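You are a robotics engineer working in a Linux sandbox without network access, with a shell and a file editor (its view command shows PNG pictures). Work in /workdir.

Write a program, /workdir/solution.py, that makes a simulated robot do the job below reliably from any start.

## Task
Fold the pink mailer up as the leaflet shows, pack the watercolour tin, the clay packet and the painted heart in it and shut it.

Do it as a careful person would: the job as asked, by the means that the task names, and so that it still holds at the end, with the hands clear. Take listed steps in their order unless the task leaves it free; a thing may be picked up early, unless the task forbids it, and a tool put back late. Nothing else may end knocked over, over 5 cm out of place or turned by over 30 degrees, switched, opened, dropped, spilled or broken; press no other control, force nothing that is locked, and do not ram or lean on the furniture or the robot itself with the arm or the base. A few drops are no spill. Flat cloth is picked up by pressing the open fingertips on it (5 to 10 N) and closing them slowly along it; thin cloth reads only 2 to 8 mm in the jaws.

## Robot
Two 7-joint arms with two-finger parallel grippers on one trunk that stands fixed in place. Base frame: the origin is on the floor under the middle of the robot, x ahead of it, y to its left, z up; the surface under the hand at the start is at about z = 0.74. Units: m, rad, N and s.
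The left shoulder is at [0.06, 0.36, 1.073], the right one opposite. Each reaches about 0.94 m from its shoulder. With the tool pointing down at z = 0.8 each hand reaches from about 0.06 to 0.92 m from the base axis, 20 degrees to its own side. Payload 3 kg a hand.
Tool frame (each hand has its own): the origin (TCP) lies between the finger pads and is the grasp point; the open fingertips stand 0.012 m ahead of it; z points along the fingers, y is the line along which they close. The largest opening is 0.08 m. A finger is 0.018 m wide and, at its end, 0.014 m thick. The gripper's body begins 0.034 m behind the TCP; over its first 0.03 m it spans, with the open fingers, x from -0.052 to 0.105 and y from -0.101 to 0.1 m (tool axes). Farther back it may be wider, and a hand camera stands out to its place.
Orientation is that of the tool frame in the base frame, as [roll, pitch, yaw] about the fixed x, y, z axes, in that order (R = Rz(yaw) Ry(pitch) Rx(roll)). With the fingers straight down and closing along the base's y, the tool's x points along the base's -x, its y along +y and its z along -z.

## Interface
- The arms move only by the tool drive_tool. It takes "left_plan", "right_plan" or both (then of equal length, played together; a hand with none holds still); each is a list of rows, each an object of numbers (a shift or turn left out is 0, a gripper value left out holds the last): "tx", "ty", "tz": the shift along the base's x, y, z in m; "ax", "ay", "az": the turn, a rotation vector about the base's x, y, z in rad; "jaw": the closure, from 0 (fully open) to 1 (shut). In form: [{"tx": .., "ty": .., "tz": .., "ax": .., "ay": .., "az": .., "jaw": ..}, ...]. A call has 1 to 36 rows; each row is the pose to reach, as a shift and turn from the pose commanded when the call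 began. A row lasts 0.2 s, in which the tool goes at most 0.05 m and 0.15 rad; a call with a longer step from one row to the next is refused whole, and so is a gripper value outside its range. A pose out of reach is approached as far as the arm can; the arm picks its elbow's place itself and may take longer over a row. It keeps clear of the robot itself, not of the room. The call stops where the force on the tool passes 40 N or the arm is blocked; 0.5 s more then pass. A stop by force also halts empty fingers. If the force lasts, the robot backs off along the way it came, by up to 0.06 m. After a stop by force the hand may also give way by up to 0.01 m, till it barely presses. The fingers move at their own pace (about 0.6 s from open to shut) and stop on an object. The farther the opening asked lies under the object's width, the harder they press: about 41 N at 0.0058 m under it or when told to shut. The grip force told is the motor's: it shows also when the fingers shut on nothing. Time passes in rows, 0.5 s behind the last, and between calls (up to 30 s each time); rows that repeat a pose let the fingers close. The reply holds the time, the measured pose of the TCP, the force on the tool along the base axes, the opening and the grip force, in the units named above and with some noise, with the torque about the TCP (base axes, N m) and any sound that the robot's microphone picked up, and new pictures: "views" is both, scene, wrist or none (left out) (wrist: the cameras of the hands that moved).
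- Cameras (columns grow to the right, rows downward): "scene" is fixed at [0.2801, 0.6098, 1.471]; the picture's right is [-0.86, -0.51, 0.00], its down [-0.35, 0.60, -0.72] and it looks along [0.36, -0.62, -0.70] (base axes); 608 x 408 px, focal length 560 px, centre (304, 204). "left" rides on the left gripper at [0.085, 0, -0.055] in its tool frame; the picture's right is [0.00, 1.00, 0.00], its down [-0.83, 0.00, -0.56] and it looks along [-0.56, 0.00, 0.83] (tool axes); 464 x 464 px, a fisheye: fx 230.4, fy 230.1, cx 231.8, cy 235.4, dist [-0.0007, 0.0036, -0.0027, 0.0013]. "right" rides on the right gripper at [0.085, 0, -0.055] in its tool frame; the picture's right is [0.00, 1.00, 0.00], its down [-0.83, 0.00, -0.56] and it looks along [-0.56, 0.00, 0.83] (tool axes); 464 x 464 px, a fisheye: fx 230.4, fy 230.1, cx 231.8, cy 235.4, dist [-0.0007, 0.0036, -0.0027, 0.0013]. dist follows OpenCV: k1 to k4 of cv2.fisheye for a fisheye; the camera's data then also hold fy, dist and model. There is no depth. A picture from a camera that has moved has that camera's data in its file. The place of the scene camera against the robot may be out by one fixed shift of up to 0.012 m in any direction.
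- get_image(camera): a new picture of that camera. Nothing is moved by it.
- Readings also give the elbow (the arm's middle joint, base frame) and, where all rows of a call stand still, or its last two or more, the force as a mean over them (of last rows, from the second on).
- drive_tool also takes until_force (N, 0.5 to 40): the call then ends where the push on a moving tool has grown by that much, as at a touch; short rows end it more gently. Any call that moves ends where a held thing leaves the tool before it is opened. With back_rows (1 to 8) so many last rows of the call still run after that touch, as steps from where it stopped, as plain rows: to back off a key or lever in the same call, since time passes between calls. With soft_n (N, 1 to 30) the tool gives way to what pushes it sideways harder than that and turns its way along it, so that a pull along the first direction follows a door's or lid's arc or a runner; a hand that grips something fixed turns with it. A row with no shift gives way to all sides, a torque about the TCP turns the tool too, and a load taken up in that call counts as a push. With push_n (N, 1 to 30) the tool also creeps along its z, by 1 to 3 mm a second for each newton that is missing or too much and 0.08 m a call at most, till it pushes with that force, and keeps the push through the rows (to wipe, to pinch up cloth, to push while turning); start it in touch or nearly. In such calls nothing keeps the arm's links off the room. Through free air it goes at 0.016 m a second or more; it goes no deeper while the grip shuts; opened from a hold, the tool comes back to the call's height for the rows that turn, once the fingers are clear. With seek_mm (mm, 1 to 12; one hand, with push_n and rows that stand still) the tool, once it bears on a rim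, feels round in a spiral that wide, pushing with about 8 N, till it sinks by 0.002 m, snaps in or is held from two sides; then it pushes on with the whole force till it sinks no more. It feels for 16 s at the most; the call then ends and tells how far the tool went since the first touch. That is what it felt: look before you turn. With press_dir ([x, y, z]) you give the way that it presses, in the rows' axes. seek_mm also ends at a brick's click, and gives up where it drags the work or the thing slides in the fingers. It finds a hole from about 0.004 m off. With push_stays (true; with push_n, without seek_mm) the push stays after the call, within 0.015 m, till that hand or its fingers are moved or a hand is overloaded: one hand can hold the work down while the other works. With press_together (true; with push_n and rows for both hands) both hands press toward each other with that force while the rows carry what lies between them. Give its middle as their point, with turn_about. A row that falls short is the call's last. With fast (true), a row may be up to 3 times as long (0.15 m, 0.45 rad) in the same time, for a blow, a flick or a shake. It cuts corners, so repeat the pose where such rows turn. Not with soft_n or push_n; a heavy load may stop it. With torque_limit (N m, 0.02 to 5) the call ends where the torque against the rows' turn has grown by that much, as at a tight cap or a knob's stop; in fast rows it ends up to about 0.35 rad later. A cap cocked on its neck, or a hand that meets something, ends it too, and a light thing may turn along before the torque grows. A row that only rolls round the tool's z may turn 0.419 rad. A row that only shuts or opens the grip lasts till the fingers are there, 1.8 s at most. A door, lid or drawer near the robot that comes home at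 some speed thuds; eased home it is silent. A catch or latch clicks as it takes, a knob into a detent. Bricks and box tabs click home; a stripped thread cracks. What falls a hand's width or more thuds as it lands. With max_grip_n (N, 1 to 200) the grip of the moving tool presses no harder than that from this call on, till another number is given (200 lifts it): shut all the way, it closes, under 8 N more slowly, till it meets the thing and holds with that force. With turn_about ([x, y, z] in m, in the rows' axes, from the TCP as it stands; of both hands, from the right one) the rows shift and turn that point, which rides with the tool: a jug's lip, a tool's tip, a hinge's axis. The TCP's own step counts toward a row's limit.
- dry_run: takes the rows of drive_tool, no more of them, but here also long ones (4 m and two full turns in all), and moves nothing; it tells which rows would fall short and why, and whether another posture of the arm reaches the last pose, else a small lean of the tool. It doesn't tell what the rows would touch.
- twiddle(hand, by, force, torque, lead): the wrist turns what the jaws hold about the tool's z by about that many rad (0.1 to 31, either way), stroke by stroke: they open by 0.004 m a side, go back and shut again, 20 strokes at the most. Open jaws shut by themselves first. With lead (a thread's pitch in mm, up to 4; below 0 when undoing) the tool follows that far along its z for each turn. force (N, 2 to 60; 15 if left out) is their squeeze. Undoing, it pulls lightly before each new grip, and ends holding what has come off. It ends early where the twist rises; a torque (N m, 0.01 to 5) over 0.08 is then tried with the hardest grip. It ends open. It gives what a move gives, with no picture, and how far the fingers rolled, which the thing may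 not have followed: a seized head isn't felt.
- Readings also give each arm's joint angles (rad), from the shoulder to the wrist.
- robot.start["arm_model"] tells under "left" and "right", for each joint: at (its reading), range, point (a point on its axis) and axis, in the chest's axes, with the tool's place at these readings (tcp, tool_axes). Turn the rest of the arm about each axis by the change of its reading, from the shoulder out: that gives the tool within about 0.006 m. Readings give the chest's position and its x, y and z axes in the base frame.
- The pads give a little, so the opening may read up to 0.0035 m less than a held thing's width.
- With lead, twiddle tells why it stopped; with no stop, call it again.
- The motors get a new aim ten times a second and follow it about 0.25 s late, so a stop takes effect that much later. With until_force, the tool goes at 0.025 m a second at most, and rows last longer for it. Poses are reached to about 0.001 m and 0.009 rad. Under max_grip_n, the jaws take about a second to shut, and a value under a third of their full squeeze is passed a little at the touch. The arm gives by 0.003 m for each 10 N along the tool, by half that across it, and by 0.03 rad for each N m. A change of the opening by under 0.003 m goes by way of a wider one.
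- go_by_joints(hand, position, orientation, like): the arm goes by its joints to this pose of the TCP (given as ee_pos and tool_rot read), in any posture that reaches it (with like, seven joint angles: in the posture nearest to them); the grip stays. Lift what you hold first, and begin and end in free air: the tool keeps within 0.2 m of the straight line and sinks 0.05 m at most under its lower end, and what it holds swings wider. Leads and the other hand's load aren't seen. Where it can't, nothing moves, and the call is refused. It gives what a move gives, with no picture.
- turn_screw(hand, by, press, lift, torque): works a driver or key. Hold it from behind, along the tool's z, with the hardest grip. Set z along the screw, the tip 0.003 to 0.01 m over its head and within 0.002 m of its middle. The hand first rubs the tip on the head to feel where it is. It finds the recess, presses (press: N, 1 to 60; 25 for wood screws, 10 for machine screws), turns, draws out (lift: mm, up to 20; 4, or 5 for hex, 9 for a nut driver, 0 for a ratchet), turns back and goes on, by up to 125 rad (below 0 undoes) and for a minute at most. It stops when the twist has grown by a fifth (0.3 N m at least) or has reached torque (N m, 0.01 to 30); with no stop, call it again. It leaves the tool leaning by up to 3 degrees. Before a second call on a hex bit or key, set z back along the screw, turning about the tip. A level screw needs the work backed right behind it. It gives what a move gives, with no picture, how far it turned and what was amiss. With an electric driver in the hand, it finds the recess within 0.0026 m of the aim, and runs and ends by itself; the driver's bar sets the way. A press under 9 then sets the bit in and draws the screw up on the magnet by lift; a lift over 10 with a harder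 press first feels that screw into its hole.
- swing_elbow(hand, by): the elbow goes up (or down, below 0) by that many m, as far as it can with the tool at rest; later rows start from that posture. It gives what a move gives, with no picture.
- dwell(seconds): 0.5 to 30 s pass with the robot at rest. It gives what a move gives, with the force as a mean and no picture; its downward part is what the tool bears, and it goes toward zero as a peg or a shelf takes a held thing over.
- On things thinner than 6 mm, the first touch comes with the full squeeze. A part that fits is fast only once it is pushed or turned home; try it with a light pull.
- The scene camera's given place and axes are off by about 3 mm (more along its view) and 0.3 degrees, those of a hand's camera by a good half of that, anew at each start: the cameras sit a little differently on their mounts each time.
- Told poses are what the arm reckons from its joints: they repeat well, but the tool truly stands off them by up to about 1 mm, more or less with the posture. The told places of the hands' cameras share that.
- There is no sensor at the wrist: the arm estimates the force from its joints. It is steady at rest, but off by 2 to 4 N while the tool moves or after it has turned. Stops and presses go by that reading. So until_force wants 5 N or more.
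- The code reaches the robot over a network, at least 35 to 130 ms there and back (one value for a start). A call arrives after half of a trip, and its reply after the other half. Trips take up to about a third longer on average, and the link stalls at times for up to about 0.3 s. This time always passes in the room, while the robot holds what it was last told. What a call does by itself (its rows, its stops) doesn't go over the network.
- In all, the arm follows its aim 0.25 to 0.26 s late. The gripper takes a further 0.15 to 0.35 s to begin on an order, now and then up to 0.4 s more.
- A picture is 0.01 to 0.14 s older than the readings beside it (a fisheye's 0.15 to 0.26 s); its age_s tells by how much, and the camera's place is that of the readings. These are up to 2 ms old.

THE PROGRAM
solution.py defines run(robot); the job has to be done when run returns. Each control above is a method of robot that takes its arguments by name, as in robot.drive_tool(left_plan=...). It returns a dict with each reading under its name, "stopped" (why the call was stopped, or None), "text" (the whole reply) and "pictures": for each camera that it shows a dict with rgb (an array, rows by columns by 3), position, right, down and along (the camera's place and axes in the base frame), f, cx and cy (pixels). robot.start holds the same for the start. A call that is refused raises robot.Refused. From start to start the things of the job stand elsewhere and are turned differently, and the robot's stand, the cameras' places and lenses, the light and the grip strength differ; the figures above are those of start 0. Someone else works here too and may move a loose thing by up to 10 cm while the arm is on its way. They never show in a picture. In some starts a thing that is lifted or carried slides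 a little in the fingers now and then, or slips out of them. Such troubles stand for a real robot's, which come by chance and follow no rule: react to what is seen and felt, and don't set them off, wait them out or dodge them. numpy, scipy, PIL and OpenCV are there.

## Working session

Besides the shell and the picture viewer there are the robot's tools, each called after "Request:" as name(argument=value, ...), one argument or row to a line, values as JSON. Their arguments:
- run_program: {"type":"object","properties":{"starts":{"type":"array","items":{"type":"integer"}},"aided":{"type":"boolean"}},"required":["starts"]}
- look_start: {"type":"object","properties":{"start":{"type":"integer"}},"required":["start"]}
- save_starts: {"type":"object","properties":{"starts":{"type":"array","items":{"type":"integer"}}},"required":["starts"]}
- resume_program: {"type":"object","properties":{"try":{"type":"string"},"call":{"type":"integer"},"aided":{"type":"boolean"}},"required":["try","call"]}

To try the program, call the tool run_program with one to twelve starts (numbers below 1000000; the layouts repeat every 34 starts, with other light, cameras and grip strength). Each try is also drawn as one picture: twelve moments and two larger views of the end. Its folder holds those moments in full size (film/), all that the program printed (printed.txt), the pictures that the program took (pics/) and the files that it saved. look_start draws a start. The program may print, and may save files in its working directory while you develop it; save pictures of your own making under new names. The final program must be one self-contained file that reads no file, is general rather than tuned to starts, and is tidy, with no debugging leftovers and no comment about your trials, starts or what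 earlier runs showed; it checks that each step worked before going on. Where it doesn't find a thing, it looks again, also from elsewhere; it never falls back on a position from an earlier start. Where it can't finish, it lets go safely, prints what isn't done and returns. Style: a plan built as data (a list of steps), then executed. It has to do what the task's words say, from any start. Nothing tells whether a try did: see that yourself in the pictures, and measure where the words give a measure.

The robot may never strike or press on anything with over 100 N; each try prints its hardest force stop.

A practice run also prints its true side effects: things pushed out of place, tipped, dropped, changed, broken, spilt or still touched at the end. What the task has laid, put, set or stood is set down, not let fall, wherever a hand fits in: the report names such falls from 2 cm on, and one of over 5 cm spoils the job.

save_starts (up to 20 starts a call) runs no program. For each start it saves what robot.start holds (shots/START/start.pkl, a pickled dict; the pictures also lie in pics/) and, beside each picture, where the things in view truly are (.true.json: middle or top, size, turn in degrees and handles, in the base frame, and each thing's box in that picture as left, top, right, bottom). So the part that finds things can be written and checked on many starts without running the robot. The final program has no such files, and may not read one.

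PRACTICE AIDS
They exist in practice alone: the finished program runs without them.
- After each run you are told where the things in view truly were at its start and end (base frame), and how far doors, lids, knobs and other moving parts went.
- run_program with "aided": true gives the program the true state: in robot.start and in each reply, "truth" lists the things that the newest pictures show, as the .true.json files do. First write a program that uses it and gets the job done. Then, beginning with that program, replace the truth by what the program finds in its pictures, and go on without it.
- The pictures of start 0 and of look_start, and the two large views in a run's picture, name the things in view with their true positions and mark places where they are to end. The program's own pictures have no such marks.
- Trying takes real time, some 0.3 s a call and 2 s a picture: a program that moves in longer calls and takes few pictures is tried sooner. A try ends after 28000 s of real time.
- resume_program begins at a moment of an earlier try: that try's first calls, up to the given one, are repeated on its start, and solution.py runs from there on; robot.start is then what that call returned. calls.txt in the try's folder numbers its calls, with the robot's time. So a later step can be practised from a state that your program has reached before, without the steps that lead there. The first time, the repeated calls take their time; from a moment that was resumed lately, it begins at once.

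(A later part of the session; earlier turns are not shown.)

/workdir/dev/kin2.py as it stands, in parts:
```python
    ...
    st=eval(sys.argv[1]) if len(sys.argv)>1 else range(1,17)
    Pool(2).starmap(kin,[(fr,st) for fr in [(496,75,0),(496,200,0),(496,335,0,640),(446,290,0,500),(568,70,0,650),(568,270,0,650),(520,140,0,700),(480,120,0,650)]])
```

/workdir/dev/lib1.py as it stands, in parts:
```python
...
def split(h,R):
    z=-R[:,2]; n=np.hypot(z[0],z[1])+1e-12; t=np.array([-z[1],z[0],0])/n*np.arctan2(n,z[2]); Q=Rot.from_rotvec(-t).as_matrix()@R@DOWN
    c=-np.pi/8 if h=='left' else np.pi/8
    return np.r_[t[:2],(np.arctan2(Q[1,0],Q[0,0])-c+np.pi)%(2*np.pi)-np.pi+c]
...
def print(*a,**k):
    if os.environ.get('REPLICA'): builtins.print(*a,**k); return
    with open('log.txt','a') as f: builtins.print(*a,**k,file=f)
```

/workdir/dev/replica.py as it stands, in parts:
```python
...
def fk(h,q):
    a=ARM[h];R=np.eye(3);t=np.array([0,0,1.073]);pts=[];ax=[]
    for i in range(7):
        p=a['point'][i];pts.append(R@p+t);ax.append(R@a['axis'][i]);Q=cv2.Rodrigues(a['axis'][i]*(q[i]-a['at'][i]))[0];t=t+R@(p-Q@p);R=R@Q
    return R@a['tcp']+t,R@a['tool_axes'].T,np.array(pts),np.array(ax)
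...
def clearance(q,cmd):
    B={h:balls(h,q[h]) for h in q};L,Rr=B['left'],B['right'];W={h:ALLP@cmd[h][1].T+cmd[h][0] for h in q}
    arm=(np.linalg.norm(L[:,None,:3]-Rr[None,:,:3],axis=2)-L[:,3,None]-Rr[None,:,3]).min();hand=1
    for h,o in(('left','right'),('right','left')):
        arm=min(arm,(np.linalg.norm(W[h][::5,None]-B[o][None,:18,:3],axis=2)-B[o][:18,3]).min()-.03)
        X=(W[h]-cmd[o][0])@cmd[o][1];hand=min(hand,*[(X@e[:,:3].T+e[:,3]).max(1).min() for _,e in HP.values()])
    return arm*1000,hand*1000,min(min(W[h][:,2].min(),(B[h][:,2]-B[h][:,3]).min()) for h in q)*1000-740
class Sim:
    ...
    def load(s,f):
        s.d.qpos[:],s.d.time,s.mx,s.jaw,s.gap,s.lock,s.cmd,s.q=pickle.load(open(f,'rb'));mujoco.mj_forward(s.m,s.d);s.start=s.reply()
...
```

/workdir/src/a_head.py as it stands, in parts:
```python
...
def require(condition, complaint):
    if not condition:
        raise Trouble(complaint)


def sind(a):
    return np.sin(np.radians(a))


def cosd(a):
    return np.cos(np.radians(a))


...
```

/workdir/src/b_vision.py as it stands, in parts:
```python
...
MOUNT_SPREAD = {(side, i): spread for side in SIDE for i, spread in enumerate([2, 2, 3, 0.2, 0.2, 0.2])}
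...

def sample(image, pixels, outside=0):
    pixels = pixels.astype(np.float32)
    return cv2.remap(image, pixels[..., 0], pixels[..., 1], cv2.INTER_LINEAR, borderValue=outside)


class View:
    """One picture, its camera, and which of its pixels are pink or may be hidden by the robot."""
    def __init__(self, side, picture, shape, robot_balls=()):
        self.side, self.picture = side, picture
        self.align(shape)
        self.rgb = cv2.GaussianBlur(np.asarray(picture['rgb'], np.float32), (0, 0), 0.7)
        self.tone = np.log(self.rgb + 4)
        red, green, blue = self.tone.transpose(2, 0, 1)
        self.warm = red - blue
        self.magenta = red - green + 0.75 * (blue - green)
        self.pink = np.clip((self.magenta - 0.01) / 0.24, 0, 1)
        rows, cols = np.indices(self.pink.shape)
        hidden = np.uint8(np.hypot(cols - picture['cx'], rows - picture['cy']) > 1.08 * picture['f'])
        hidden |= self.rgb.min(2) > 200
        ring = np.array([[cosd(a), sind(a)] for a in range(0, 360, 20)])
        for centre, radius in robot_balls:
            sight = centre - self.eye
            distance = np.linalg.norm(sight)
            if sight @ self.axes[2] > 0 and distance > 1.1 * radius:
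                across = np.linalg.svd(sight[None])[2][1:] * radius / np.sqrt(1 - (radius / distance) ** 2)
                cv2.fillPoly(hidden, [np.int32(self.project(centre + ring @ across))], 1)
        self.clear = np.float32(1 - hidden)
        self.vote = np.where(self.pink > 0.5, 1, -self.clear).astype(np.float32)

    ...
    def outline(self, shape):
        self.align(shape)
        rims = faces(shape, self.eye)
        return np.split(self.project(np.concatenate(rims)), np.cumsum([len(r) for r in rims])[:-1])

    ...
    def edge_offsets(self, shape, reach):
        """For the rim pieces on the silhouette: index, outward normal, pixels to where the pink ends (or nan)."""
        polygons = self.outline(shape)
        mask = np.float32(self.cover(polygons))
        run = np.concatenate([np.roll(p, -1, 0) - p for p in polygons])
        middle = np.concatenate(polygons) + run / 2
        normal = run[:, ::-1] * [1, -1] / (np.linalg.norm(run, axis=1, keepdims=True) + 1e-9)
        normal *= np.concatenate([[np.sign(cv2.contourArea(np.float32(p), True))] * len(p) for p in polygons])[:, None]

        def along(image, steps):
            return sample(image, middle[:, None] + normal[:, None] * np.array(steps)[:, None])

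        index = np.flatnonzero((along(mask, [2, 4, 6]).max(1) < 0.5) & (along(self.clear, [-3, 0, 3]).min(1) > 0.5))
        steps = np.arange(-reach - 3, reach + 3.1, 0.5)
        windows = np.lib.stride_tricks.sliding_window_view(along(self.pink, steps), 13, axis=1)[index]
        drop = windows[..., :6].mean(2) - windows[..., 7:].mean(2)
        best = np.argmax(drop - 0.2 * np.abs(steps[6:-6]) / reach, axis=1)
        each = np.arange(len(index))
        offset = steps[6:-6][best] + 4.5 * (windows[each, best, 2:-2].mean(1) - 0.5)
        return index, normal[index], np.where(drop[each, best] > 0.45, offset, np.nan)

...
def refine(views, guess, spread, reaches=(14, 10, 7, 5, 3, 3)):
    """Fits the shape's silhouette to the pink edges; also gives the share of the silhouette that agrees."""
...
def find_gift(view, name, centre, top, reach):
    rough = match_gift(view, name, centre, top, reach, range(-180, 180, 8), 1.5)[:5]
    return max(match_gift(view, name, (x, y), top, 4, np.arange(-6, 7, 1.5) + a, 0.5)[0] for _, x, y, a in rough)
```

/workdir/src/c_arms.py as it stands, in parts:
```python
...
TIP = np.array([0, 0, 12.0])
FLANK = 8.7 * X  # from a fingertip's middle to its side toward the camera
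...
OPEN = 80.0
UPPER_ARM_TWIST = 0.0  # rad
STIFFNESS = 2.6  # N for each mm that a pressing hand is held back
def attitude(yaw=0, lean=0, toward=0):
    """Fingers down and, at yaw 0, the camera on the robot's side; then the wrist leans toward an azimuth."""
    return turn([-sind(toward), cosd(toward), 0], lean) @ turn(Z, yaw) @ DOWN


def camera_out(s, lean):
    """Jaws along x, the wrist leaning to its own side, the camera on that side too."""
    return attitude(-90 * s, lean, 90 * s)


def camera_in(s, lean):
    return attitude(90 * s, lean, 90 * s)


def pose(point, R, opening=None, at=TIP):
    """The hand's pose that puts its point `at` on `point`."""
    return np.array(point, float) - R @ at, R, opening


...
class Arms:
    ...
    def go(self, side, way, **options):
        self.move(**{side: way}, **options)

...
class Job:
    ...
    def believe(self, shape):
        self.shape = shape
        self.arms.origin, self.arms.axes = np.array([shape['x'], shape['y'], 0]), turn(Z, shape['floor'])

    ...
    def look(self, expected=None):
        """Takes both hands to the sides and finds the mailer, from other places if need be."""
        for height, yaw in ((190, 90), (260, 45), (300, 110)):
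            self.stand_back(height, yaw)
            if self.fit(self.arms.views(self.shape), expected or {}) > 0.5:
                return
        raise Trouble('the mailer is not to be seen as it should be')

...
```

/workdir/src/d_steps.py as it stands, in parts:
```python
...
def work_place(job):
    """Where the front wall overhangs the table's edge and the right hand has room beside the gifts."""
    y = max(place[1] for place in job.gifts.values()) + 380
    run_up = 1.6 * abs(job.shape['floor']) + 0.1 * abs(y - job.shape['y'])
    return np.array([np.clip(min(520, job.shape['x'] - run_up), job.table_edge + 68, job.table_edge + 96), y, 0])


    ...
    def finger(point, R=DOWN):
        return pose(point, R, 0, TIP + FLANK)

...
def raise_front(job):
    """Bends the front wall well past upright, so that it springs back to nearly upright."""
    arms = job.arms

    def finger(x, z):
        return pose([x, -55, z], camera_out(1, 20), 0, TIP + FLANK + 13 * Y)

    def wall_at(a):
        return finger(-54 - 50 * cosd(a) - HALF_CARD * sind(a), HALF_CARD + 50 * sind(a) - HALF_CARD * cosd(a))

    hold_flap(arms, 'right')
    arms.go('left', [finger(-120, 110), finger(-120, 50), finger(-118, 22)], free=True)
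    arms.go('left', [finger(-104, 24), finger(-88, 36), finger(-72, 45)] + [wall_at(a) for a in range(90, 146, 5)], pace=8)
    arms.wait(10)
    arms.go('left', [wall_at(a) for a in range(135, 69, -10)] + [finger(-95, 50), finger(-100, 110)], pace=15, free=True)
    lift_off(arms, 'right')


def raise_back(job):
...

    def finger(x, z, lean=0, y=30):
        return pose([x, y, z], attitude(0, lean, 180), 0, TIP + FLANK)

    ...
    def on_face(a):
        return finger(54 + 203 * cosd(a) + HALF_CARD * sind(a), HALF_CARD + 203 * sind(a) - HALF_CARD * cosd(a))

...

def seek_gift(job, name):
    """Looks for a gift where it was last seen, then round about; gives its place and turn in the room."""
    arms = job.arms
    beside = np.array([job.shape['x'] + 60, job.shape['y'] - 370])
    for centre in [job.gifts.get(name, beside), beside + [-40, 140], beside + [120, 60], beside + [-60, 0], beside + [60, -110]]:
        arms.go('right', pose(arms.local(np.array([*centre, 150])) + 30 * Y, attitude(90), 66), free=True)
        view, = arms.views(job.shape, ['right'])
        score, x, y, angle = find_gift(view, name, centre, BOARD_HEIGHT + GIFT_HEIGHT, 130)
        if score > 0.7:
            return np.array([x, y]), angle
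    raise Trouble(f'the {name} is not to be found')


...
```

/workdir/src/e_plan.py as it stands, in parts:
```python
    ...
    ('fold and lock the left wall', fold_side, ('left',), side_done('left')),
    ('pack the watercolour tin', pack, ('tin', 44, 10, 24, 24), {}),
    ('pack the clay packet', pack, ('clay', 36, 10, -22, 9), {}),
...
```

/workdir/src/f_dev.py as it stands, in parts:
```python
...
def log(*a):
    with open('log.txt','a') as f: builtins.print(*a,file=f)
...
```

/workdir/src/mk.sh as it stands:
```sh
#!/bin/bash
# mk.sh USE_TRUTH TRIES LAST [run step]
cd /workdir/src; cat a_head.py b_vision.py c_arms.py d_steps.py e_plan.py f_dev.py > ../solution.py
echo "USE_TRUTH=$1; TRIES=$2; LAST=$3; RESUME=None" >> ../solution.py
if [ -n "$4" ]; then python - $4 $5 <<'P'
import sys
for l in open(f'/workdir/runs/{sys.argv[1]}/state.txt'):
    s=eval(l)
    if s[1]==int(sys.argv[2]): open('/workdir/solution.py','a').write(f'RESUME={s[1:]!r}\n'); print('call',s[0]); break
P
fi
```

```bash
cd /workdir/src; python - <<'E'
s=open('d_steps.py').read()
s=s.replace("+ [finger(-95, 50), finger(-100, 110)], pace=15, free=True)\n","+ [finger(-95, 50)], pace=15)\n    arms.go('left', [finger(-100, 90), pose([-40, 150, 130], camera_out(1, 20))], free=True)\n")
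s=s.replace("[finger(-120, 110), finger(-120, 50), finger(-118, 22)]","[finger(-90, 100), finger(-120, 70), finger(-120, 45), finger(-118, 22)]")
s=s.replace("lean=0, y=30)","lean=0, y=40)").replace("HALF_CARD + 203 * sind(a) - HALF_CARD * cosd(a))","HALF_CARD + 203 * sind(a) - HALF_CARD * cosd(a),\n                      np.interp(a, [110, 140], [0, -15]))")
s=s.replace("y = max(place[1] for place in job.gifts.values()) + 380","y = max(120, *(place[1] + 375 for place in job.gifts.values()))")
open('d_steps.py','w').write(s)
s=open('../dev/kin2.py').read()
s=s.replace("(496,75,0),(496,200,0),(496,335,0,640),(446,290,0,500),(568,70,0,650)","(496,120,0),(496,200,0),(496,335,0,640),(446,290,0,500),(568,120,0,650)")
open('../dev/kin2.py','w').write(s)
E
sed -n '100,101p;106p' d_steps.py; cd ../dev; for t in 0.5 0.8; do echo == $t; python kin2.py 'range(1,9)' $t | cut -c1-420; done
```

```text
    arms.go('right', [pose([-140, -85, 80], attitude(170, 15, 180), 0), scoop(54, 195, 0, 40)], free=True)
    arms.go('right', [scoop(54, r, 0, 40) for r in (187, 179, 172)] + [floor_at(a) for a in [*range(4, 65, 4), 66, 66, 66]], pace=12)
    arms.go('right', [wall_at(a) for a in range(0, 76, 5)] + [scoop(-54, 47, 80, 25, 0)] + [scoop(-54, 50, 92, 25, 0)] * 3, pace=8)
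== 0.5
(496, 200, 0) 280 2:ARM=11@start_106 | 7:ARM=25@lock_s252
(496, 120, 0) 280 2:ARM=11@start_106 | 3:ARM=17@raise_128 | 7:ARM=25@lock_s252
(496, 335, 0, 640) 280 2:ARM=4@start_101 | 7:ARM=25@lock_s252
(446, 290, 0, 500) 280 2:ARM=8@start_101 | 3:lim4 left=6@raise_128 | 7:ARM=25@lock_s252
(568, 270, 0, 650) 280 2:ARM=5@start_101 | 7:ARM=25@lock_s252
(568, 120, 0, 650) 280 2:ARM=11@start_106 | 3:ARM=15@raise_128 | 7:ARM=25@lock_s252
(520, 140, 0, 700) 280 2:ARM=11@start_106 | 3:ARM=22@raise_128 | 7:ARM=25@lock_s252
(480, 120, 0, 650) 280 2:ARM=11@start_106 | 3:ARM=17@raise_128 | 7:ARM=25@lock_s252
== 0.8
(496, 200, 0) 280 2:ARM=11@start_106 | 7:ARM=25@lock_s252
(496, 120, 0) 280 2:ARM=11@start_106 | 7:ARM=25@lock_s252
(496, 335, 0, 640) 280 2:ARM=8@start_101 | 7:ARM=25@lock_s252
(446, 290, 0, 500) 280 2:ARM=11@start_106 | 3:lim4 left=6@raise_128 | 7:ARM=25@lock_s252
(568, 120, 0, 650) 280 2:ARM=11@start_106 | 7:ARM=25@lock_s252
(568, 270, 0, 650) 280 2:ARM=9@start_101 | 7:ARM=25@lock_s252
(520, 140, 0, 700) 280 2:ARM=11@start_106 | 7:ARM=25@lock_s252
(480, 120, 0, 650) 280 2:ARM=11@start_106 | 7:ARM=25@lock_s252
```

```bash
cd /workdir/src; python - <<'E'
s=open('d_steps.py').read()
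s=s.replace('''def seek_gift(''','''def bring_within_reach(job):
    """Pushes the box to the right if it stands too far over for the right arm."""
    arms, farthest = job.arms, 215
    if job.shape['y'] > farthest:
        def beside(y, z=25):
            return pose([0, y, z], camera_in(1, 55), 70, TIP + FLANK)

        end = 90 - (job.shape['y'] - farthest + 20)
        arms.go('left', [pose([-20, 210, 130], attitude(0, 20, 90), 70), beside(170, 80), beside(110)], free=True)
        arms.go('left', beside(end), pace=8)
        arms.go('left', [beside(end + 20), beside(end + 90, 80), pose([-20, end + 130, 130], attitude(0, 20, 90))], free=True)
        x, y, _ = arms.origin + arms.axes[:, 1] * (end - 90)
        job.believe({**job.shape, 'x': x, 'y': y})
        job.look()
        require(job.shape['y'] < farthest, 'the box is too far to the left')


def seek_gift(''')
open('d_steps.py','w').write(s)
s=open('e_plan.py').read()
s=s.replace("    ('pack the water","    ('bring the box within reach of both hands', bring_within_reach, (), None),\n    ('pack the water")
open('e_plan.py','w').write(s)
E
sed -i 's/UPPER_ARM_TWIST = 0.0/UPPER_ARM_TWIST = 0.6/' c_arms.py; cd ../dev; for t in 0.6 0.3; do python kin2.py 'range(9,18)' $t | cut -c1-520; done
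```

```text
(496, 120, 0) 143 
(496, 200, 0) 143 
(496, 335, 0, 640) 160 
(446, 290, 0, 500) 158 
(568, 120, 0, 650) 143 
(568, 270, 0, 650) 158 
(520, 140, 0, 700) 144 
(480, 120, 0, 650) 144 
(496, 120, 0) 143 
(496, 200, 0) 143 
(496, 335, 0, 640) 160 
(446, 290, 0, 500) 158 
(568, 120, 0, 650) 143 
(568, 270, 0, 650) 158 
(520, 140, 0, 700) 144 
(480, 120, 0, 650) 144 
```

```bash
cd /workdir; cat > dev/L.sh <<'E'
#!/bin/bash
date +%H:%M; for d in $(ls -d /workdir/runs/*|sort -V|tail -${1:-1}); do echo "== $(basename $d) $(stat -c %w $d/log.txt | cut -c12-19) $(stat -c %y $d/log.txt | cut -c12-19)"; cat $d/log.txt | sed -E 's/^([0-9]+) .* call=([0-9]+).*/[\1 c\2]/' | awk '/^\[/{printf "\n%s",$0;next}{printf "%s",$0}' | tr -s ' '; echo; done
E
chmod +x dev/L.sh; src/mk.sh 0 1 2
```

```text
(no output)
```

Request:
run_program(
  starts=[18,5,22,31],
  aided=true,
)

```text
start 18: the program ran to its end; ended at 69 s after 44 calls; force stops 0; side effects: none; picture: runs/039_start18/film.png
truly, at the start (base frame, m): pink mailer middle [0.513, 0.275, 0.741], turned -90.0 degrees; watercolour tin middle [0.584, -0.086, 0.754], turned -82.0 degrees; pink mailer inside top [0.517, 0.275, 0.743], turned -90.0 degrees; clay packet middle [0.5, -0.091, 0.754], turned -91.0 degrees; painted heart middle [0.414, -0.097, 0.754], turned -76.0 degrees; gift board middle [0.5, -0.091, 0.743], turned -86.0 degrees; pink mailer front wall middle [0.428, 0.275, 0.741], turned to 0.0 degrees (shut 90.0, open 0.0); flower centre middle [0.555, -0.385, 0.747], turned 0.0 degrees; flower centre middle [0.501, -0.385, 0.747], turned 0.0 degrees; pink mailer left outer wall middle [0.513, 0.395, 0.741], turned to -0.0 degrees (shut 90.0, open 0.0); pink mailer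 left front ear middle [0.429, 0.384, 0.741], turned to -0.0 degrees (shut 90.0, open 0.0); tallest stem middle [0.505, -0.458, 0.827], turned -90.0 degrees; pink mailer back wall middle [0.599, 0.275, 0.741], turned to -0.0 degrees (shut 90.0, open 0.0); tall stem middle [0.559, -0.458, 0.817], turned -90.0 degrees; flower centre middle [0.447, -0.385, 0.747], turned 0.0 degrees; pink mailer left wall top middle [0.513, 0.43, 0.741], turned to 0.0 degrees (shut 90.0, open 0.0)
truly, at the end (base frame, m): pink mailer middle [0.493, 0.3, 0.759], turned -89.0 degrees; watercolour tin middle [0.584, -0.086, 0.754], turned -82.0 degrees; pink mailer inside top [0.497, 0.3, 0.759], turned -89.0 degrees; clay packet middle [0.5, -0.091, 0.754], turned -91.0 degrees; painted heart middle [0.414, -0.097, 0.754], turned -76.0 degrees; pink mailer right front ear middle [0.416, 0.189, 0.787], turned to -0.0 degrees (shut 90.0, open 0.0); pink mailer front wall middle [0.412, 0.298, 0.787], turned to 1.0 degrees (shut 90.0, open 0.0); pink mailer back wall middle [0.576, 0.302, 0.742], turned to 18.8 degrees (shut 90.0, open 0.0); pink mailer left outer wall middle [0.49, 0.42, 0.759], turned to -0.0 degrees (shut 90.0, open 0.0); pink mailer left back ear middle [0.571, 0.41, 0.742], turned to 0.1 degrees (shut 90.0, open 0.0); pink mailer lid middle [0.659, 0.304, 0.742], turned to -0.1 degrees (shut 90.0, open 0.0); pink mailer left front ear middle [0.411, 0.406, 0.787], turned to -0.0 degrees (shut 90.0, open 0.0); pink mailer right outer wall middle [0.496, 0.18, 0.759], turned to -0.0 degrees (shut 90.0, open 0.0); pink mailer right back ear middle [0.577, 0.193, 0.742], turned to 0.2 degrees (shut 90.0, open 0.0); pink mailer left wall top middle [0.489, 0.454, 0.759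], turned to 0.0 degrees (shut 90.0, open 0.0); pink mailer left lid wing middle [0.657, 0.404, 0.742], turned to 0.4 degrees (shut 90.0, open 0.0)
truly, parts that move: pink mailer front wall turns from 90 (shut) to 0 (open) degrees: 0 at the start, 0 to 5.6 on the way, 1 at the end; pink mailer left outer wall turns from 90 (shut) to 0 (open) degrees: -0 at the start, -0 to 0.2 on the way, -0 at the end; pink mailer left front ear turns from 90 (shut) to 0 (open) degrees: -0 at the start, -0 to -0 on the way, -0 at the end; pink mailer back wall turns from 90 (shut) to 0 (open) degrees: -0 at the start, -0 to 46.6 on the way, 18.8 at the end; pink mailer left wall top turns from 90 (shut) to 0 (open) degrees: 0 at the start, 0 to 0.2 on the way, 0 at the end; pink mailer left back ear turns from 90 (shut) to 0 (open) degrees: 0 at the start, 0 to 0.1 on the way, 0.1 at the end; pink mailer right outer wall turns from 90 (shut) to 0 (open) degrees: -0 at the start, -0 to -0 on the way, -0 at the end; pink mailer right front ear turns from 90 (shut) to 0 (open) degrees: -0 at the start, -0 to -0 on the way, -0 at the end

start 5: the program ran to its end; ended at 90 s after 54 calls; force stops 0; side effects: none; picture: runs/039_start5/film.png
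truly, at the start (base frame, m): pink mailer middle [0.608, 0.107, 0.741], turned -88.0 degrees; watercolour tin middle [0.735, -0.303, 0.754], turned -81.0 degrees; pink mailer inside top [0.612, 0.107, 0.743], turned -88.0 degrees; clay packet middle [0.65, -0.31, 0.754], turned -90.0 degrees; painted heart middle [0.565, -0.317, 0.754], turned -75.0 degrees; pink mailer front wall middle [0.523, 0.104, 0.741], turned to 0.0 degrees (shut 90.0, open 0.0); pink mailer left front ear middle [0.521, 0.213, 0.741], turned to -0.0 degrees (shut 90.0, open 0.0); pink mailer left outer wall middle [0.605, 0.227, 0.741], turned to -0.0 degrees (shut 90.0, open 0.0); pink mailer left wall top middle [0.604, 0.262, 0.741], turned to 0.0 degrees (shut 90.0, open 0.0); pink mailer right front ear middle [0.527, -0.004, 0.741], turned to -0.0 degrees (shut 90.0, open 0.0); pink mailer left inner wall middle [0.603, 0.296, 0.741], turned to 0.0 degrees (shut 90.0, open 0.0); pink mailer back wall middle [0.694, 0.109, 0.741], turned to -0.0 degrees (shut 90.0, open 0.0); pink mailer right outer wall middle [0.612, -0.013, 0.741], turned to -0.0 degrees (shut 90.0, open 0.0); pink mailer left back ear middle [0.689, 0.218, 0.741], turned to 0.0 degrees (shut 90.0, open 0.0); gift board middle [0.65, -0.31, 0.743], turned -85.0 degrees; pink mailer right wall top middle [0.613, -0.048, 0.741], turned to 0.0 degrees (shut 90.0, open 0.0)
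truly, at the end (base frame, m): pink mailer middle [0.566, 0.119, 0.741], turned -90.0 degrees; watercolour tin middle [0.735, -0.303, 0.754], turned -81.0 degrees; pink mailer inside top [0.57, 0.119, 0.743], turned -90.0 degrees; clay packet middle [0.65, -0.31, 0.754], turned -90.0 degrees; painted heart middle [0.565, -0.317, 0.754], turned -75.0 degrees; pink mailer left inner wall middle [0.565, 0.308, 0.742], turned to -0.0 degrees (shut 90.0, open 0.0); pink mailer right inner wall middle [0.567, -0.07, 0.742], turned to -0.0 degrees (shut 90.0, open 0.0); pink mailer left wall top middle [0.565, 0.274, 0.742], turned to 0.0 degrees (shut 90.0, open 0.0); pink mailer right wall top middle [0.566, -0.036, 0.742], turned to 0.2 degrees (shut 90.0, open 0.0); pink mailer right front ear middle [0.49, 0.01, 0.762], turned to -0.0 degrees (shut 90.0, open 0.0); pink mailer left front ear middle [0.489, 0.227, 0.762], turned to 0.0 degrees (shut 90.0, open 0.0); pink mailer left outer wall middle [0.565, 0.239, 0.742], turned to 0.4 degrees (shut 90.0, open 0.0); pink mailer right outer wall middle [0.566, -0.001, 0.742], turned to 0.1 degrees (shut 90.0, open 0.0); pink mailer left back ear middle [0.647, 0.228, 0.754], turned to 0.1 degrees (shut 90.0, open 0.0); pink mailer right back ear middle [0.648, 0.011, 0.754], turned to 0.1 degrees (shut 90.0, open 0.0); pink mailer left lid wing middle [0.725, 0.22, 0.789], turned to 0.2 degrees (shut 90.0, open 0.0)
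truly, parts that move: pink mailer front wall turns from 90 (shut) to 0 (open) degrees: 0 at the start, 0 to 88.4 on the way, 43.4 at the end; pink mailer left front ear turns from 90 (shut) to 0 (open) degrees: -0 at the start, -0 to -0 on the way, 0 at the end; pink mailer left outer wall turns from 90 (shut) to 0 (open) degrees: -0 at the start, -0 to 0.6 on the way, 0.4 at the end; pink mailer left wall top turns from 90 (shut) to 0 (open) degrees: 0 at the start, 0 to 0 on the way, 0 at the end; pink mailer right front ear turns from 90 (shut) to 0 (open) degrees: -0 at the start, -0 to -0 on the way, -0 at the end; pink mailer left inner wall turns from 90 (shut) to 0 (open) degrees: 0 at the start, 0 to 0 on the way, -0 at the end; pink mailer back wall turns from 90 (shut) to 0 (open) degrees: -0 at the start, -0 to 64.6 on the way, 24 at the end; pink mailer right outer wall turns from 90 (shut) to 0 (open) degrees: -0 at the start, -0 to 0.2 on the way, 0.1 at the end

start 22: the program ran to its end; ended at 72 s after 45 calls; force stops 0; side effects: none; picture: runs/039_start22/film.png
truly, at the start (base frame, m): pink mailer middle [0.523, 0.32, 0.741], turned -81.0 degrees; watercolour tin middle [0.64, -0.05, 0.754], turned -80.0 degrees; pink mailer inside top [0.527, 0.321, 0.743], turned -81.0 degrees; clay packet middle [0.556, -0.059, 0.754], turned -89.0 degrees; painted heart middle [0.471, -0.068, 0.754], turned -74.0 degrees; pink mailer front wall middle [0.439, 0.306, 0.741], turned to 0.0 degrees (shut 90.0, open 0.0); pink mailer right front ear middle [0.458, 0.199, 0.741], turned to -0.0 degrees (shut 90.0, open 0.0); pink mailer right outer wall middle [0.543, 0.202, 0.741], turned to -0.0 degrees (shut 90.0, open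 0.0); pink mailer left front ear middle [0.423, 0.414, 0.741], turned to -0.0 degrees (shut 90.0, open 0.0); pink mailer back wall middle [0.608, 0.334, 0.741], turned to -0.0 degrees (shut 90.0, open 0.0); pink mailer left outer wall middle [0.504, 0.438, 0.741], turned to -0.0 degrees (shut 90.0, open 0.0); pink mailer right wall top middle [0.548, 0.167, 0.741], turned to 0.0 degrees (shut 90.0, open 0.0); pink mailer right back ear middle [0.624, 0.226, 0.741], turned to 0.0 degrees (shut 90.0, open 0.0); pink mailer left wall top middle [0.498, 0.473, 0.741], turned to 0.0 degrees (shut 90.0, open 0.0); pink mailer right inner wall middle [0.554, 0.133, 0.741], turned to 0.0 degrees (shut 90.0, open 0.0); pink mailer left back ear middle [0.589, 0.441, 0.741], turned to 0.0 degrees (shut 90.0, open 0.0)
truly, at the end (base frame, m): pink mailer middle [0.535, 0.335, 0.758], turned -89.0 degrees; watercolour tin middle [0.64, -0.05, 0.754], turned -80.0 degrees; pink mailer inside top [0.539, 0.336, 0.758], turned -89.0 degrees; clay packet middle [0.556, -0.059, 0.754], turned -89.0 degrees; painted heart middle [0.471, -0.068, 0.754], turned -74.0 degrees; pink mailer right front ear middle [0.458, 0.225, 0.783], turned to -0.0 degrees (shut 90.0, open 0.0); pink mailer front wall middle [0.454, 0.333, 0.784], turned to 0.9 degrees (shut 90.0, open 0.0); pink mailer back wall middle [0.618, 0.337, 0.742], turned to 17.4 degrees (shut 90.0, open 0.0); pink mailer left back ear middle [0.614, 0.446, 0.742], turned to 0.1 degrees (shut 90.0, open 0.0); pink mailer left outer wall middle [0.532, 0.455, 0.758], turned to 0.0 degrees (shut 90.0, open 0.0); pink mailer lid middle [0.702, 0.339, 0.742], turned to -0.3 degrees (shut 90.0, open 0.0); pink mailer left front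 ear middle [0.452, 0.442, 0.783], turned to 0.0 degrees (shut 90.0, open 0.0); pink mailer right back ear middle [0.619, 0.229, 0.742], turned to 0.0 degrees (shut 90.0, open 0.0); pink mailer right outer wall middle [0.538, 0.215, 0.758], turned to -0.0 degrees (shut 90.0, open 0.0); pink mailer left wall top middle [0.531, 0.49, 0.758], turned to -0.0 degrees (shut 90.0, open 0.0); pink mailer left lid wing middle [0.7, 0.44, 0.742], turned to 0.5 degrees (shut 90.0, open 0.0)
truly, parts that move: pink mailer front wall turns from 90 (shut) to 0 (open) degrees: 0 at the start, 0 to 5.6 on the way, 0.9 at the end; pink mailer right front ear turns from 90 (shut) to 0 (open) degrees: -0 at the start, -0 to -0 on the way, -0 at the end; pink mailer right outer wall turns from 90 (shut) to 0 (open) degrees: -0 at the start, -0 to -0 on the way, -0 at the end; pink mailer left front ear turns from 90 (shut) to 0 (open) degrees: -0 at the start, -0 to -0 on the way, 0 at the end; pink mailer back wall turns from 90 (shut) to 0 (open) degrees: -0 at the start, -0 to 44.2 on the way, 17.4 at the end; pink mailer left outer wall turns from 90 (shut) to 0 (open) degrees: -0 at the start, -0 to -0 on the way, 0 at the end; pink mailer right wall top turns from 90 (shut) to 0 (open) degrees: 0 at the start, 0 to 0 on the way, 0 at the end; pink mailer right back ear turns from 90 (shut) to 0 (open) degrees: 0 at the start, 0 to 0 on the way, 0 at the end

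start 31: the program ran to its end; ended at 77 s after 50 calls; force stops 0; side effects: none; picture: runs/039_start31/film.png
truly, at the start (base frame, m): pink mailer middle [0.504, 0.108, 0.741], turned -102.0 degrees; watercolour tin middle [0.651, -0.26, 0.754], turned -91.0 degrees; pink mailer inside top [0.508, 0.107, 0.743], turned -102.0 degrees; clay packet middle [0.567, -0.252, 0.754], turned -100.0 degrees; painted heart middle [0.481, -0.244, 0.754], turned -85.0 degrees; pink mailer back wall middle [0.588, 0.09, 0.741], turned to -0.0 degrees (shut 90.0, open 0.0); pink mailer front wall middle [0.42, 0.125, 0.741], turned to -0.0 degrees (shut 90.0, open 0.0); pink mailer right outer wall middle [0.479, -0.01, 0.741], turned to -0.0 degrees (shut 90.0, open 0.0); pink mailer right back ear middle [0.564, -0.016, 0.741], turned to 0.0 degrees (shut 90.0, open 0.0); pink mailer left outer wall middle [0.528, 0.225, 0.741], turned to -0.0 degrees (shut 90.0, open 0.0); pink mailer left back ear middle [0.608, 0.197, 0.741], turned to 0.0 degrees (shut 90.0, open 0.0); pink mailer right front ear middle [0.399, 0.019, 0.741], turned to -0.0 degrees (shut 90.0, open 0.0); pink mailer right wall top middle [0.472, -0.044, 0.741], turned to 0.0 degrees (shut 90.0, open 0.0); pink mailer lid middle [0.67, 0.073, 0.741], turned to -0.0 degrees (shut 90.0, open 0.0); pink mailer left front ear middle [0.444, 0.231, 0.741], turned to -0.0 degrees (shut 90.0, open 0.0); pink mailer left wall top middle [0.536, 0.259, 0.741], turned to 0.0 degrees (shut 90.0, open 0.0)
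truly, at the end (base frame, m): pink mailer middle [0.541, 0.135, 0.764], turned -85.0 degrees; watercolour tin middle [0.651, -0.26, 0.754], turned -91.0 degrees; pink mailer inside top [0.546, 0.136, 0.764], turned -85.0 degrees; clay packet middle [0.567, -0.252, 0.754], turned -100.0 degrees; painted heart middle [0.481, -0.244, 0.754], turned -85.0 degrees; pink mailer front wall middle [0.464, 0.129, 0.8], turned to 1.0 degrees (shut 90.0, open 0.0); pink mailer right front ear middle [0.474, 0.021, 0.8], turned to 0.1 degrees (shut 90.0, open 0.0); pink mailer back wall middle [0.622, 0.142, 0.742], turned to 24.6 degrees (shut 90.0, open 0.0); pink mailer left outer wall middle [0.532, 0.255, 0.764], turned to -0.0 degrees (shut 90.0, open 0.0); pink mailer left front ear middle [0.457, 0.238, 0.8], turned to -0.0 degrees (shut 90.0, open 0.0); pink mailer left back ear middle [0.612, 0.25, 0.742], turned to 0.1 degrees (shut 90.0, open 0.0); pink mailer left wall top middle [0.529, 0.29, 0.764], turned to 0.0 degrees (shut 90.0, open 0.0); pink mailer lid middle [0.706, 0.148, 0.742], turned to -0.3 degrees (shut 90.0, open 0.0); pink mailer right outer wall middle [0.551, 0.016, 0.764], turned to 0.1 degrees (shut 90.0, open 0.0); pink mailer right back ear middle [0.629, 0.033, 0.742], turned to 0.1 degrees (shut 90.0, open 0.0); pink mailer left lid wing middle [0.698, 0.248, 0.742], turned to 0.5 degrees (shut 90.0, open 0.0)
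truly, parts that move: pink mailer back wall turns from 90 (shut) to 0 (open) degrees: -0 at the start, -0 to 58.6 on the way, 24.6 at the end; pink mailer front wall turns from 90 (shut) to 0 (open) degrees: -0 at the start, -0 to 5.8 on the way, 1 at the end; pink mailer right outer wall turns from 90 (shut) to 0 (open) degrees: -0 at the start, -0 to 0.1 on the way, 0.1 at the end; pink mailer right back ear turns from 90 (shut) to 0 (open) degrees: 0 at the start, 0 to 0.1 on the way, 0.1 at the end; pink mailer left outer wall turns from 90 (shut) to 0 (open) degrees: -0 at the start, -0 to -0 on the way, -0 at the end; pink mailer left back ear turns from 90 (shut) to 0 (open) degrees: 0 at the start, 0 to 0.1 on the way, 0.1 at the end; pink mailer right front ear turns from 90 (shut) to 0 (open) degrees: -0 at the start, -0 to 0.1 on the way, 0.1 at the end; pink mailer right wall top turns from 90 (shut) to 0 (open) degrees: 0 at the start, -0.1 to 0.1 on the way, -0.1 at the end
```

```bash
cd /workdir; dev/L.sh 4
```

```text
00:55
== 039_start5 00:52:12 00:55:24

[0 c1] gift tin 0.91 [ 739.1 -301. 9. ] local [ 118.7 -411.6] ('err', array([4.1, 2. ]), 0.754, 0) gift heart 0.95 [ 568.8 -312.7 15. ] local [ -51.8 -418.1] ('err', array([3.8, 4.3]), 0.754, 0) edge 500.5534704518726 [ 1. -0.5 6.6 -0.2 -0.1 -0. -0.8 0.9 5.7 -0.4 0.1 0.3]
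[1 c20] fit q=0.79 1s x=612.5(+4.2) y=107.1(+0.3) floor=1.7(+0.0) fit q=0.95 0s x=567.5(+1.0) y=119.0(+0.0) floor=-0.1(-0.1) 
[2 c32] fit q=0.68 1s x=566.9(+1.4) y=119.3(+0.3) floor=0.3(+0.3) tipped=2/0 front=38 back=37DONE 54 89.9
== 039_start18 00:52:15 00:54:33

[0 c1] gift tin 0.95 [586.6 -82.9 9. ] local [ 73.6 -359.2] ('err', array([2.6, 3.1]), 0.754, 0) gift heart 0.98 [418.2 -93.1 15. ] local [ -94.9 -369.2] ('err', array([4.2, 3.9]), 0.754, 0) edge 349.98480044542123 [ 0.1 1.1 2. -0. -0.1 -0.1 1.5 0.6 1.8 -0.2 -0.1 0.3]
[1 c19] fit q=0.83 0s x=514.9(+1.9) y=276.3(+1.3) floor=0.2(+0.2) fit q=0.96 0s x=444.0(+0.0) y=291.0(+1.0) floor=-0.0(-0.0) 
[2 c31] !! 38 start_creases 639 ['right hand out of reach, approached as far as the arm can: row 17 (row 17: the arm would meet the other arm; short by 0.007 m and 0.0 rad)'] TROUBLE 38 a pose was out of reach back=47 front=6 x=444 y=290 tipped=47
== 039_start22 00:52:14 00:54:36

[0 c1] gift tin 0.96 [640.2 -47.3 10.5] local [ 56.6 -381.4] ('err', array([0.2, 2.7]), 0.754, 0) gift heart 0.97 [471.9 -63.7 16.5] local [-112.1 -370.3] ('err', array([0.9, 4.3]), 0.754, 0) edge 397.8574945792586 [-1. -0.5 1.9 -0.1 -0.2 0.1 1.3 -0.3 1.8 -0.1 0.1 0.1]
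[1 c20] fit q=0.90 1s x=522.8(-0.7) y=319.8(-0.3) floor=9.4(+0.2) fit q=0.98 1s x=490.7(-1.3) y=326.9(-0.6) floor=0.1(+0.1) 
[2 c32] !! 39 start_creases 639 ['right hand out of reach, approached as far as the arm can: row 17 (row 17: the arm would meet the other arm; short by 0.014 m and 0.0 rad)'] TROUBLE 39 a pose was out of reach back=44 front=6 x=492 y=327 tipped=45
== 039_start31 00:52:14 00:54:50

[0 c1] gift tin 0.64 [ 651.6 -255.1 -2. ] local [ 219.7 -326.8] ('err', array([0.6, 4.9]), 0.754, 0) gift tin 0.97 [ 650.3 -258.1 -1. ] local [ 219. -329.9] ('err', array([-0.7, 1.9]), 0.754, 0) gift heart 0.93 [ 480.6 -236.6 4. ] local [ 48.5 -343.4] ('err', array([-0.4, 7.4]), 0.754, 0) edge 397.34580488455407 [ 0.1 0.4 5.3 0.1 -0.2 0.1 0.1 0. 5.3 -0. 0.2 0.1]
[1 c24] fit q=0.88 0s x=504.3(+0.2) y=108.6(+0.8) floor=-11.5(+0.5) fit q=0.98 1s x=479.5(-1.0) y=137.7(+1.2) floor=-0.2(-0.2) 
[2 c37] !! 44 start_creases 639 ['right hand out of reach, approached as far as the arm can: row 20 (row 20: the arm would meet the other arm; short by 0.009 m and 0.0 rad)'] TROUBLE 44 a pose was out of reach back=59 front=6 x=481 y=136 tipped=59
```

```bash
cd /workdir/dev; cat > q2.py <<'E'
from replica import *
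import json,glob
np.set_printoptions(precision=2,suppress=True,linewidth=200)
def segs(h,q):
    p,R,P,A=fk(h,np.array(q));z=R[:,2];t=np.linspace(0,1,30)[:,None]
    return {'fore':P[3]*(1-t)+P[5]*t,'wr':P[5]*(1-t)+(p-.21*z)*t,'hand':(p-.21*z)*(1-t)+(p-.1*z)*t}
for r,ns in(('18',[38]),('22',[39]),('31',[44]),('5',range(38,48))):
    for l in open(f'../runs/039_start{r}/q.txt'):
        if int(l.split()[0]) in ns:
            q=json.loads(l.split(' Q ')[1]);A,B=segs('left',q[0]),segs('right',q[1])
            print(r,l.split()[:2],{a+'-'+b:int(1000*np.linalg.norm(A[a][:,None]-B[b],axis=2).min()) for a in A for b in B},np.array(clearance({'left':q[0],'right':q[1]},{h:fk(h,x)[:2] for h,x in zip(('left','right'),q)}))[0].round())
E
python q2.py
cd ../src; python - <<'E'
s=open('b_vision.py').read()
s=s.replace('''        offset = steps[6:-6][best] + 4.5 * (windows[each, best, 2:-2].mean(1) - 0.5)
''','''        profile = np.lib.stride_tricks.sliding_window_view(along(self.rosy, steps), 13, axis=1)[index, best]
        fall = np.maximum(-np.diff(profile), 0) ** 2 + 1e-9
        offset = steps[6:-6][best] + fall @ np.arange(-2.75, 3, 0.5) / fall.sum(1)
''').replace('''        self.magenta = red - green + 0.75 * (blue - green)
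        self.pink = np.clip((self.magenta - 0.01) / 0.24, 0, 1)
''','''        self.rosy = self.rgb @ MAGENTA
        self.pink = np.clip((self.tone @ MAGENTA - 0.01) / 0.24, 0, 1)
''').replace('''def sample(''','''MAGENTA = np.float32([1, -1.75, 0.75])  # nil on white, wood and the blue table


def sample(''')
open('b_vision.py','w').write(s)
E
cat > ../dev/off.py <<'E'
import pickle,glob,sys,time
for f in('a_head','b_vision','c_arms','d_steps','e_plan'): exec(open(f'/workdir/src/{f}.py').read())
np.set_printoptions(precision=1,suppress=True,linewidth=200)
def recs(run): return [pickle.load(open(f,'rb')) for f in sorted(glob.glob(f'{run}/v*.pkl'))]
def vw(r,shape=None): return [View(s,p,shape or r['shape'],r['balls']) for s,p in r['pics'].items()]
def draw(v,shape,col=(0,255,0),im=None,k=1.5):
    if im is None:
        im=v.picture['rgb'][...,::-1].copy(); im[v.clear<.5]=im[v.clear<.5]*.75; im=cv2.resize(im,None,fx=k,fy=k,interpolation=cv2.INTER_CUBIC)
    for p in v.outline(shape): cv2.polylines(im,[np.int32(((p+.5)*k-.5)*16)],True,col,1,cv2.LINE_AA,4)
    return im
def err(e,S): return np.array([e[k]-S.get(k,np.nan) for k in('x','y','floor')])
def calib(R):
    V=sum((vw(r) for r in R[1:4]),[]); return refine(V,R[1]['shape'],{**PLACE_SPREAD,**MOUNT_SPREAD})
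def show(ims,cols):
    ims=[i[::-1,::-1] for i in ims]
    while len(ims)%cols: ims.append(ims[0]*0)
    cv2.imwrite('/workdir/pics/z.png',np.vstack([np.hstack(ims[i:i+cols]) for i in range(0,len(ims),cols)]))
E
cat > ../dev/o1.py <<'E'
from off import *
for run in sorted(glob.glob('/workdir/runs/039*')):
    R=recs(run); sh,q=calib(R); M={k:sh[k] for k in MOUNT_SPREAD}; print(run[-8:],round(q,2),err(sh,R[1]['S']),np.array(list(M.values())))
    for r in R[4:]:
        if 'expected' in r: e,q=refine(vw(r,sh),{**r['shape'],**r['expected'],**r['S'],**M},{**PLACE_SPREAD,**{k:10 for k in r['expected']}}); print('   ',r['fn'],round(q,2),err(e,r['S']),[round(e[k]) for k in r['expected']])
    for n,N in(('tin','watercolour tin'),('heart','painted heart')):
        c=np.array(R[1]['T'][N]['centre'][:2])*1000; print('   ',n,find_gift(vw(R[1],sh)[1],n,c,22,20)[1:3]-c)
R=recs('/workdir/runs/039_start5'); sh,q=calib(R); show([draw(v,sh,k=1) for r in R[1:4] for v in vw(r)]+[draw(v,{**sh,**R[-1]['S'],'back':24,'front':43},k=1) for v in vw(R[-1])],4)
E
cd ../dev; python o1.py
```

```text
18 ['38', 'start_creases:639'] {'fore-fore': 268, 'fore-wr': 229, 'fore-hand': 212, 'wr-fore': 300, 'wr-wr': 275, 'wr-hand': 217, 'hand-fore': 344, 'hand-wr': 337, 'hand-hand': 262} 37.0
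22 ['39', 'start_creases:639'] {'fore-fore': 263, 'fore-wr': 214, 'fore-hand': 208, 'wr-fore': 303, 'wr-wr': 272, 'wr-hand': 217, 'hand-fore': 353, 'hand-wr': 340, 'hand-hand': 264} 34.0
31 ['44', 'start_creases:639'] {'fore-fore': 278, 'fore-wr': 227, 'fore-hand': 200, 'wr-fore': 297, 'wr-wr': 263, 'wr-hand': 202, 'hand-fore': 325, 'hand-wr': 314, 'hand-hand': 238} 29.0
5 ['38', 'start_creases:638'] {'fore-fore': 329, 'fore-wr': 329, 'fore-hand': 346, 'wr-fore': 342, 'wr-wr': 342, 'wr-hand': 347, 'hand-fore': 370, 'hand-wr': 370, 'hand-hand': 336} 152.0
5 ['39', 'start_creases:639'] {'fore-fore': 293, 'fore-wr': 223, 'fore-hand': 194, 'wr-fore': 306, 'wr-wr': 259, 'wr-hand': 198, 'hand-fore': 328, 'hand-wr': 303, 'hand-hand': 228} 19.0
5 ['40', 'start_creases:640'] {'fore-fore': 321, 'fore-wr': 321, 'fore-hand': 335, 'wr-fore': 331, 'wr-wr': 331, 'wr-hand': 336, 'hand-fore': 357, 'hand-wr': 357, 'hand-hand': 322} 142.0
5 ['41', 'lift_off:615'] {'fore-fore': 343, 'fore-wr': 343, 'fore-hand': 375, 'wr-fore': 348, 'wr-wr': 348, 'wr-hand': 379, 'hand-fore': 347, 'hand-wr': 347, 'hand-hand': 342} 171.0
5 ['42', 'start_creases:642'] {'fore-fore': 311, 'fore-wr': 311, 'fore-hand': 348, 'wr-fore': 311, 'wr-wr': 311, 'wr-hand': 348, 'hand-fore': 287, 'hand-wr': 287, 'hand-hand': 292} 129.0
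5 ['43', 'hold_down:606'] {'fore-fore': 292, 'fore-wr': 292, 'fore-hand': 310, 'wr-fore': 292, 'wr-wr': 292, 'wr-hand': 310, 'hand-fore': 294, 'hand-wr': 294, 'hand-hand': 266} 95.0
5 ['44', 'hold_down:608'] {'fore-fore': 285, 'fore-wr': 285, 'fore-hand': 295, 'wr-fore': 285, 'wr-wr': 285, 'wr-hand': 295, 'hand-fore': 296, 'hand-wr': 296, 'hand-hand': 258} 86.0
5 ['45', 'hold_down:611'] {'fore-fore': 285, 'fore-wr': 285, 'fore-hand': 294, 'wr-fore': 285, 'wr-wr': 285, 'wr-hand': 294, 'hand-fore': 296, 'hand-wr': 296, 'hand-hand': 258} 85.0
5 ['46', 'hold_down:611'] {'fore-fore': 284, 'fore-wr': 284, 'fore-hand': 293, 'wr-fore': 284, 'wr-wr': 284, 'wr-hand': 293, 'hand-fore': 296, 'hand-wr': 296, 'hand-hand': 257} 85.0
5 ['47', 'start_creases:644'] {'fore-fore': 262, 'fore-wr': 206, 'fore-hand': 196, 'wr-fore': 261, 'wr-wr': 211, 'wr-hand': 196, 'hand-fore': 268, 'hand-wr': 244, 'hand-hand': 181} 9.0
_start18 0.99 [-0.3  1.2  0.1] [ 0.3  0.6  0.4  0.1 -0.1 -0.   1.   0.6 -0.1 -0.2 -0.2  0.2]
    slide_to_edge 0.9 [1.  1.2 0.2] []
    look 0.98 [-0.2  0.9  0. ] []
    tin [1.3 2.2]
    heart [2.5 3.5]
_start22 0.99 [-1.2 -0.3  0.2] [-1.1 -0.6  1.6 -0.1 -0.2  0.2  1.2 -0.3  0.6 -0.1  0.1  0. ]
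    slide_to_edge 0.93 [-1.4 -0.3  0.1] []
    look 0.99 [-1.1 -0.9  0.1] []
    tin [-0.9  1.9]
    heart [-0.3  4.1]
_start31 0.99 [-0.8  1.7  0.4] [ 0.5  0.3  4.4  0.1 -0.1  0.1 -0.2 -0.   3.7 -0.   0.1  0.1]
    slide_to_edge 0.93 [-0.6  0.9  0.5] []
    look 0.99 [-0.8  0.9 -0.1] []
    tin [0.2 4.1]
    heart [-1.  7.]
9_start5 0.97 [ 0.4 -0.7  0. ] [ 2.  -0.8  4.8 -0.2  0.   0.1 -1.6  1.   2.  -0.3 -0.1  0.2]
    slide_to_edge 0.82 [ 2.7 -0.1 -0.1] []
    look 0.97 [ 1.1 -0.4 -0.1] []
    look 0.79 [1.2 0.2 0.4] [23, 0, 42]
    tin [ 3.1 -0.4]
    heart [1.5 2.4]
```

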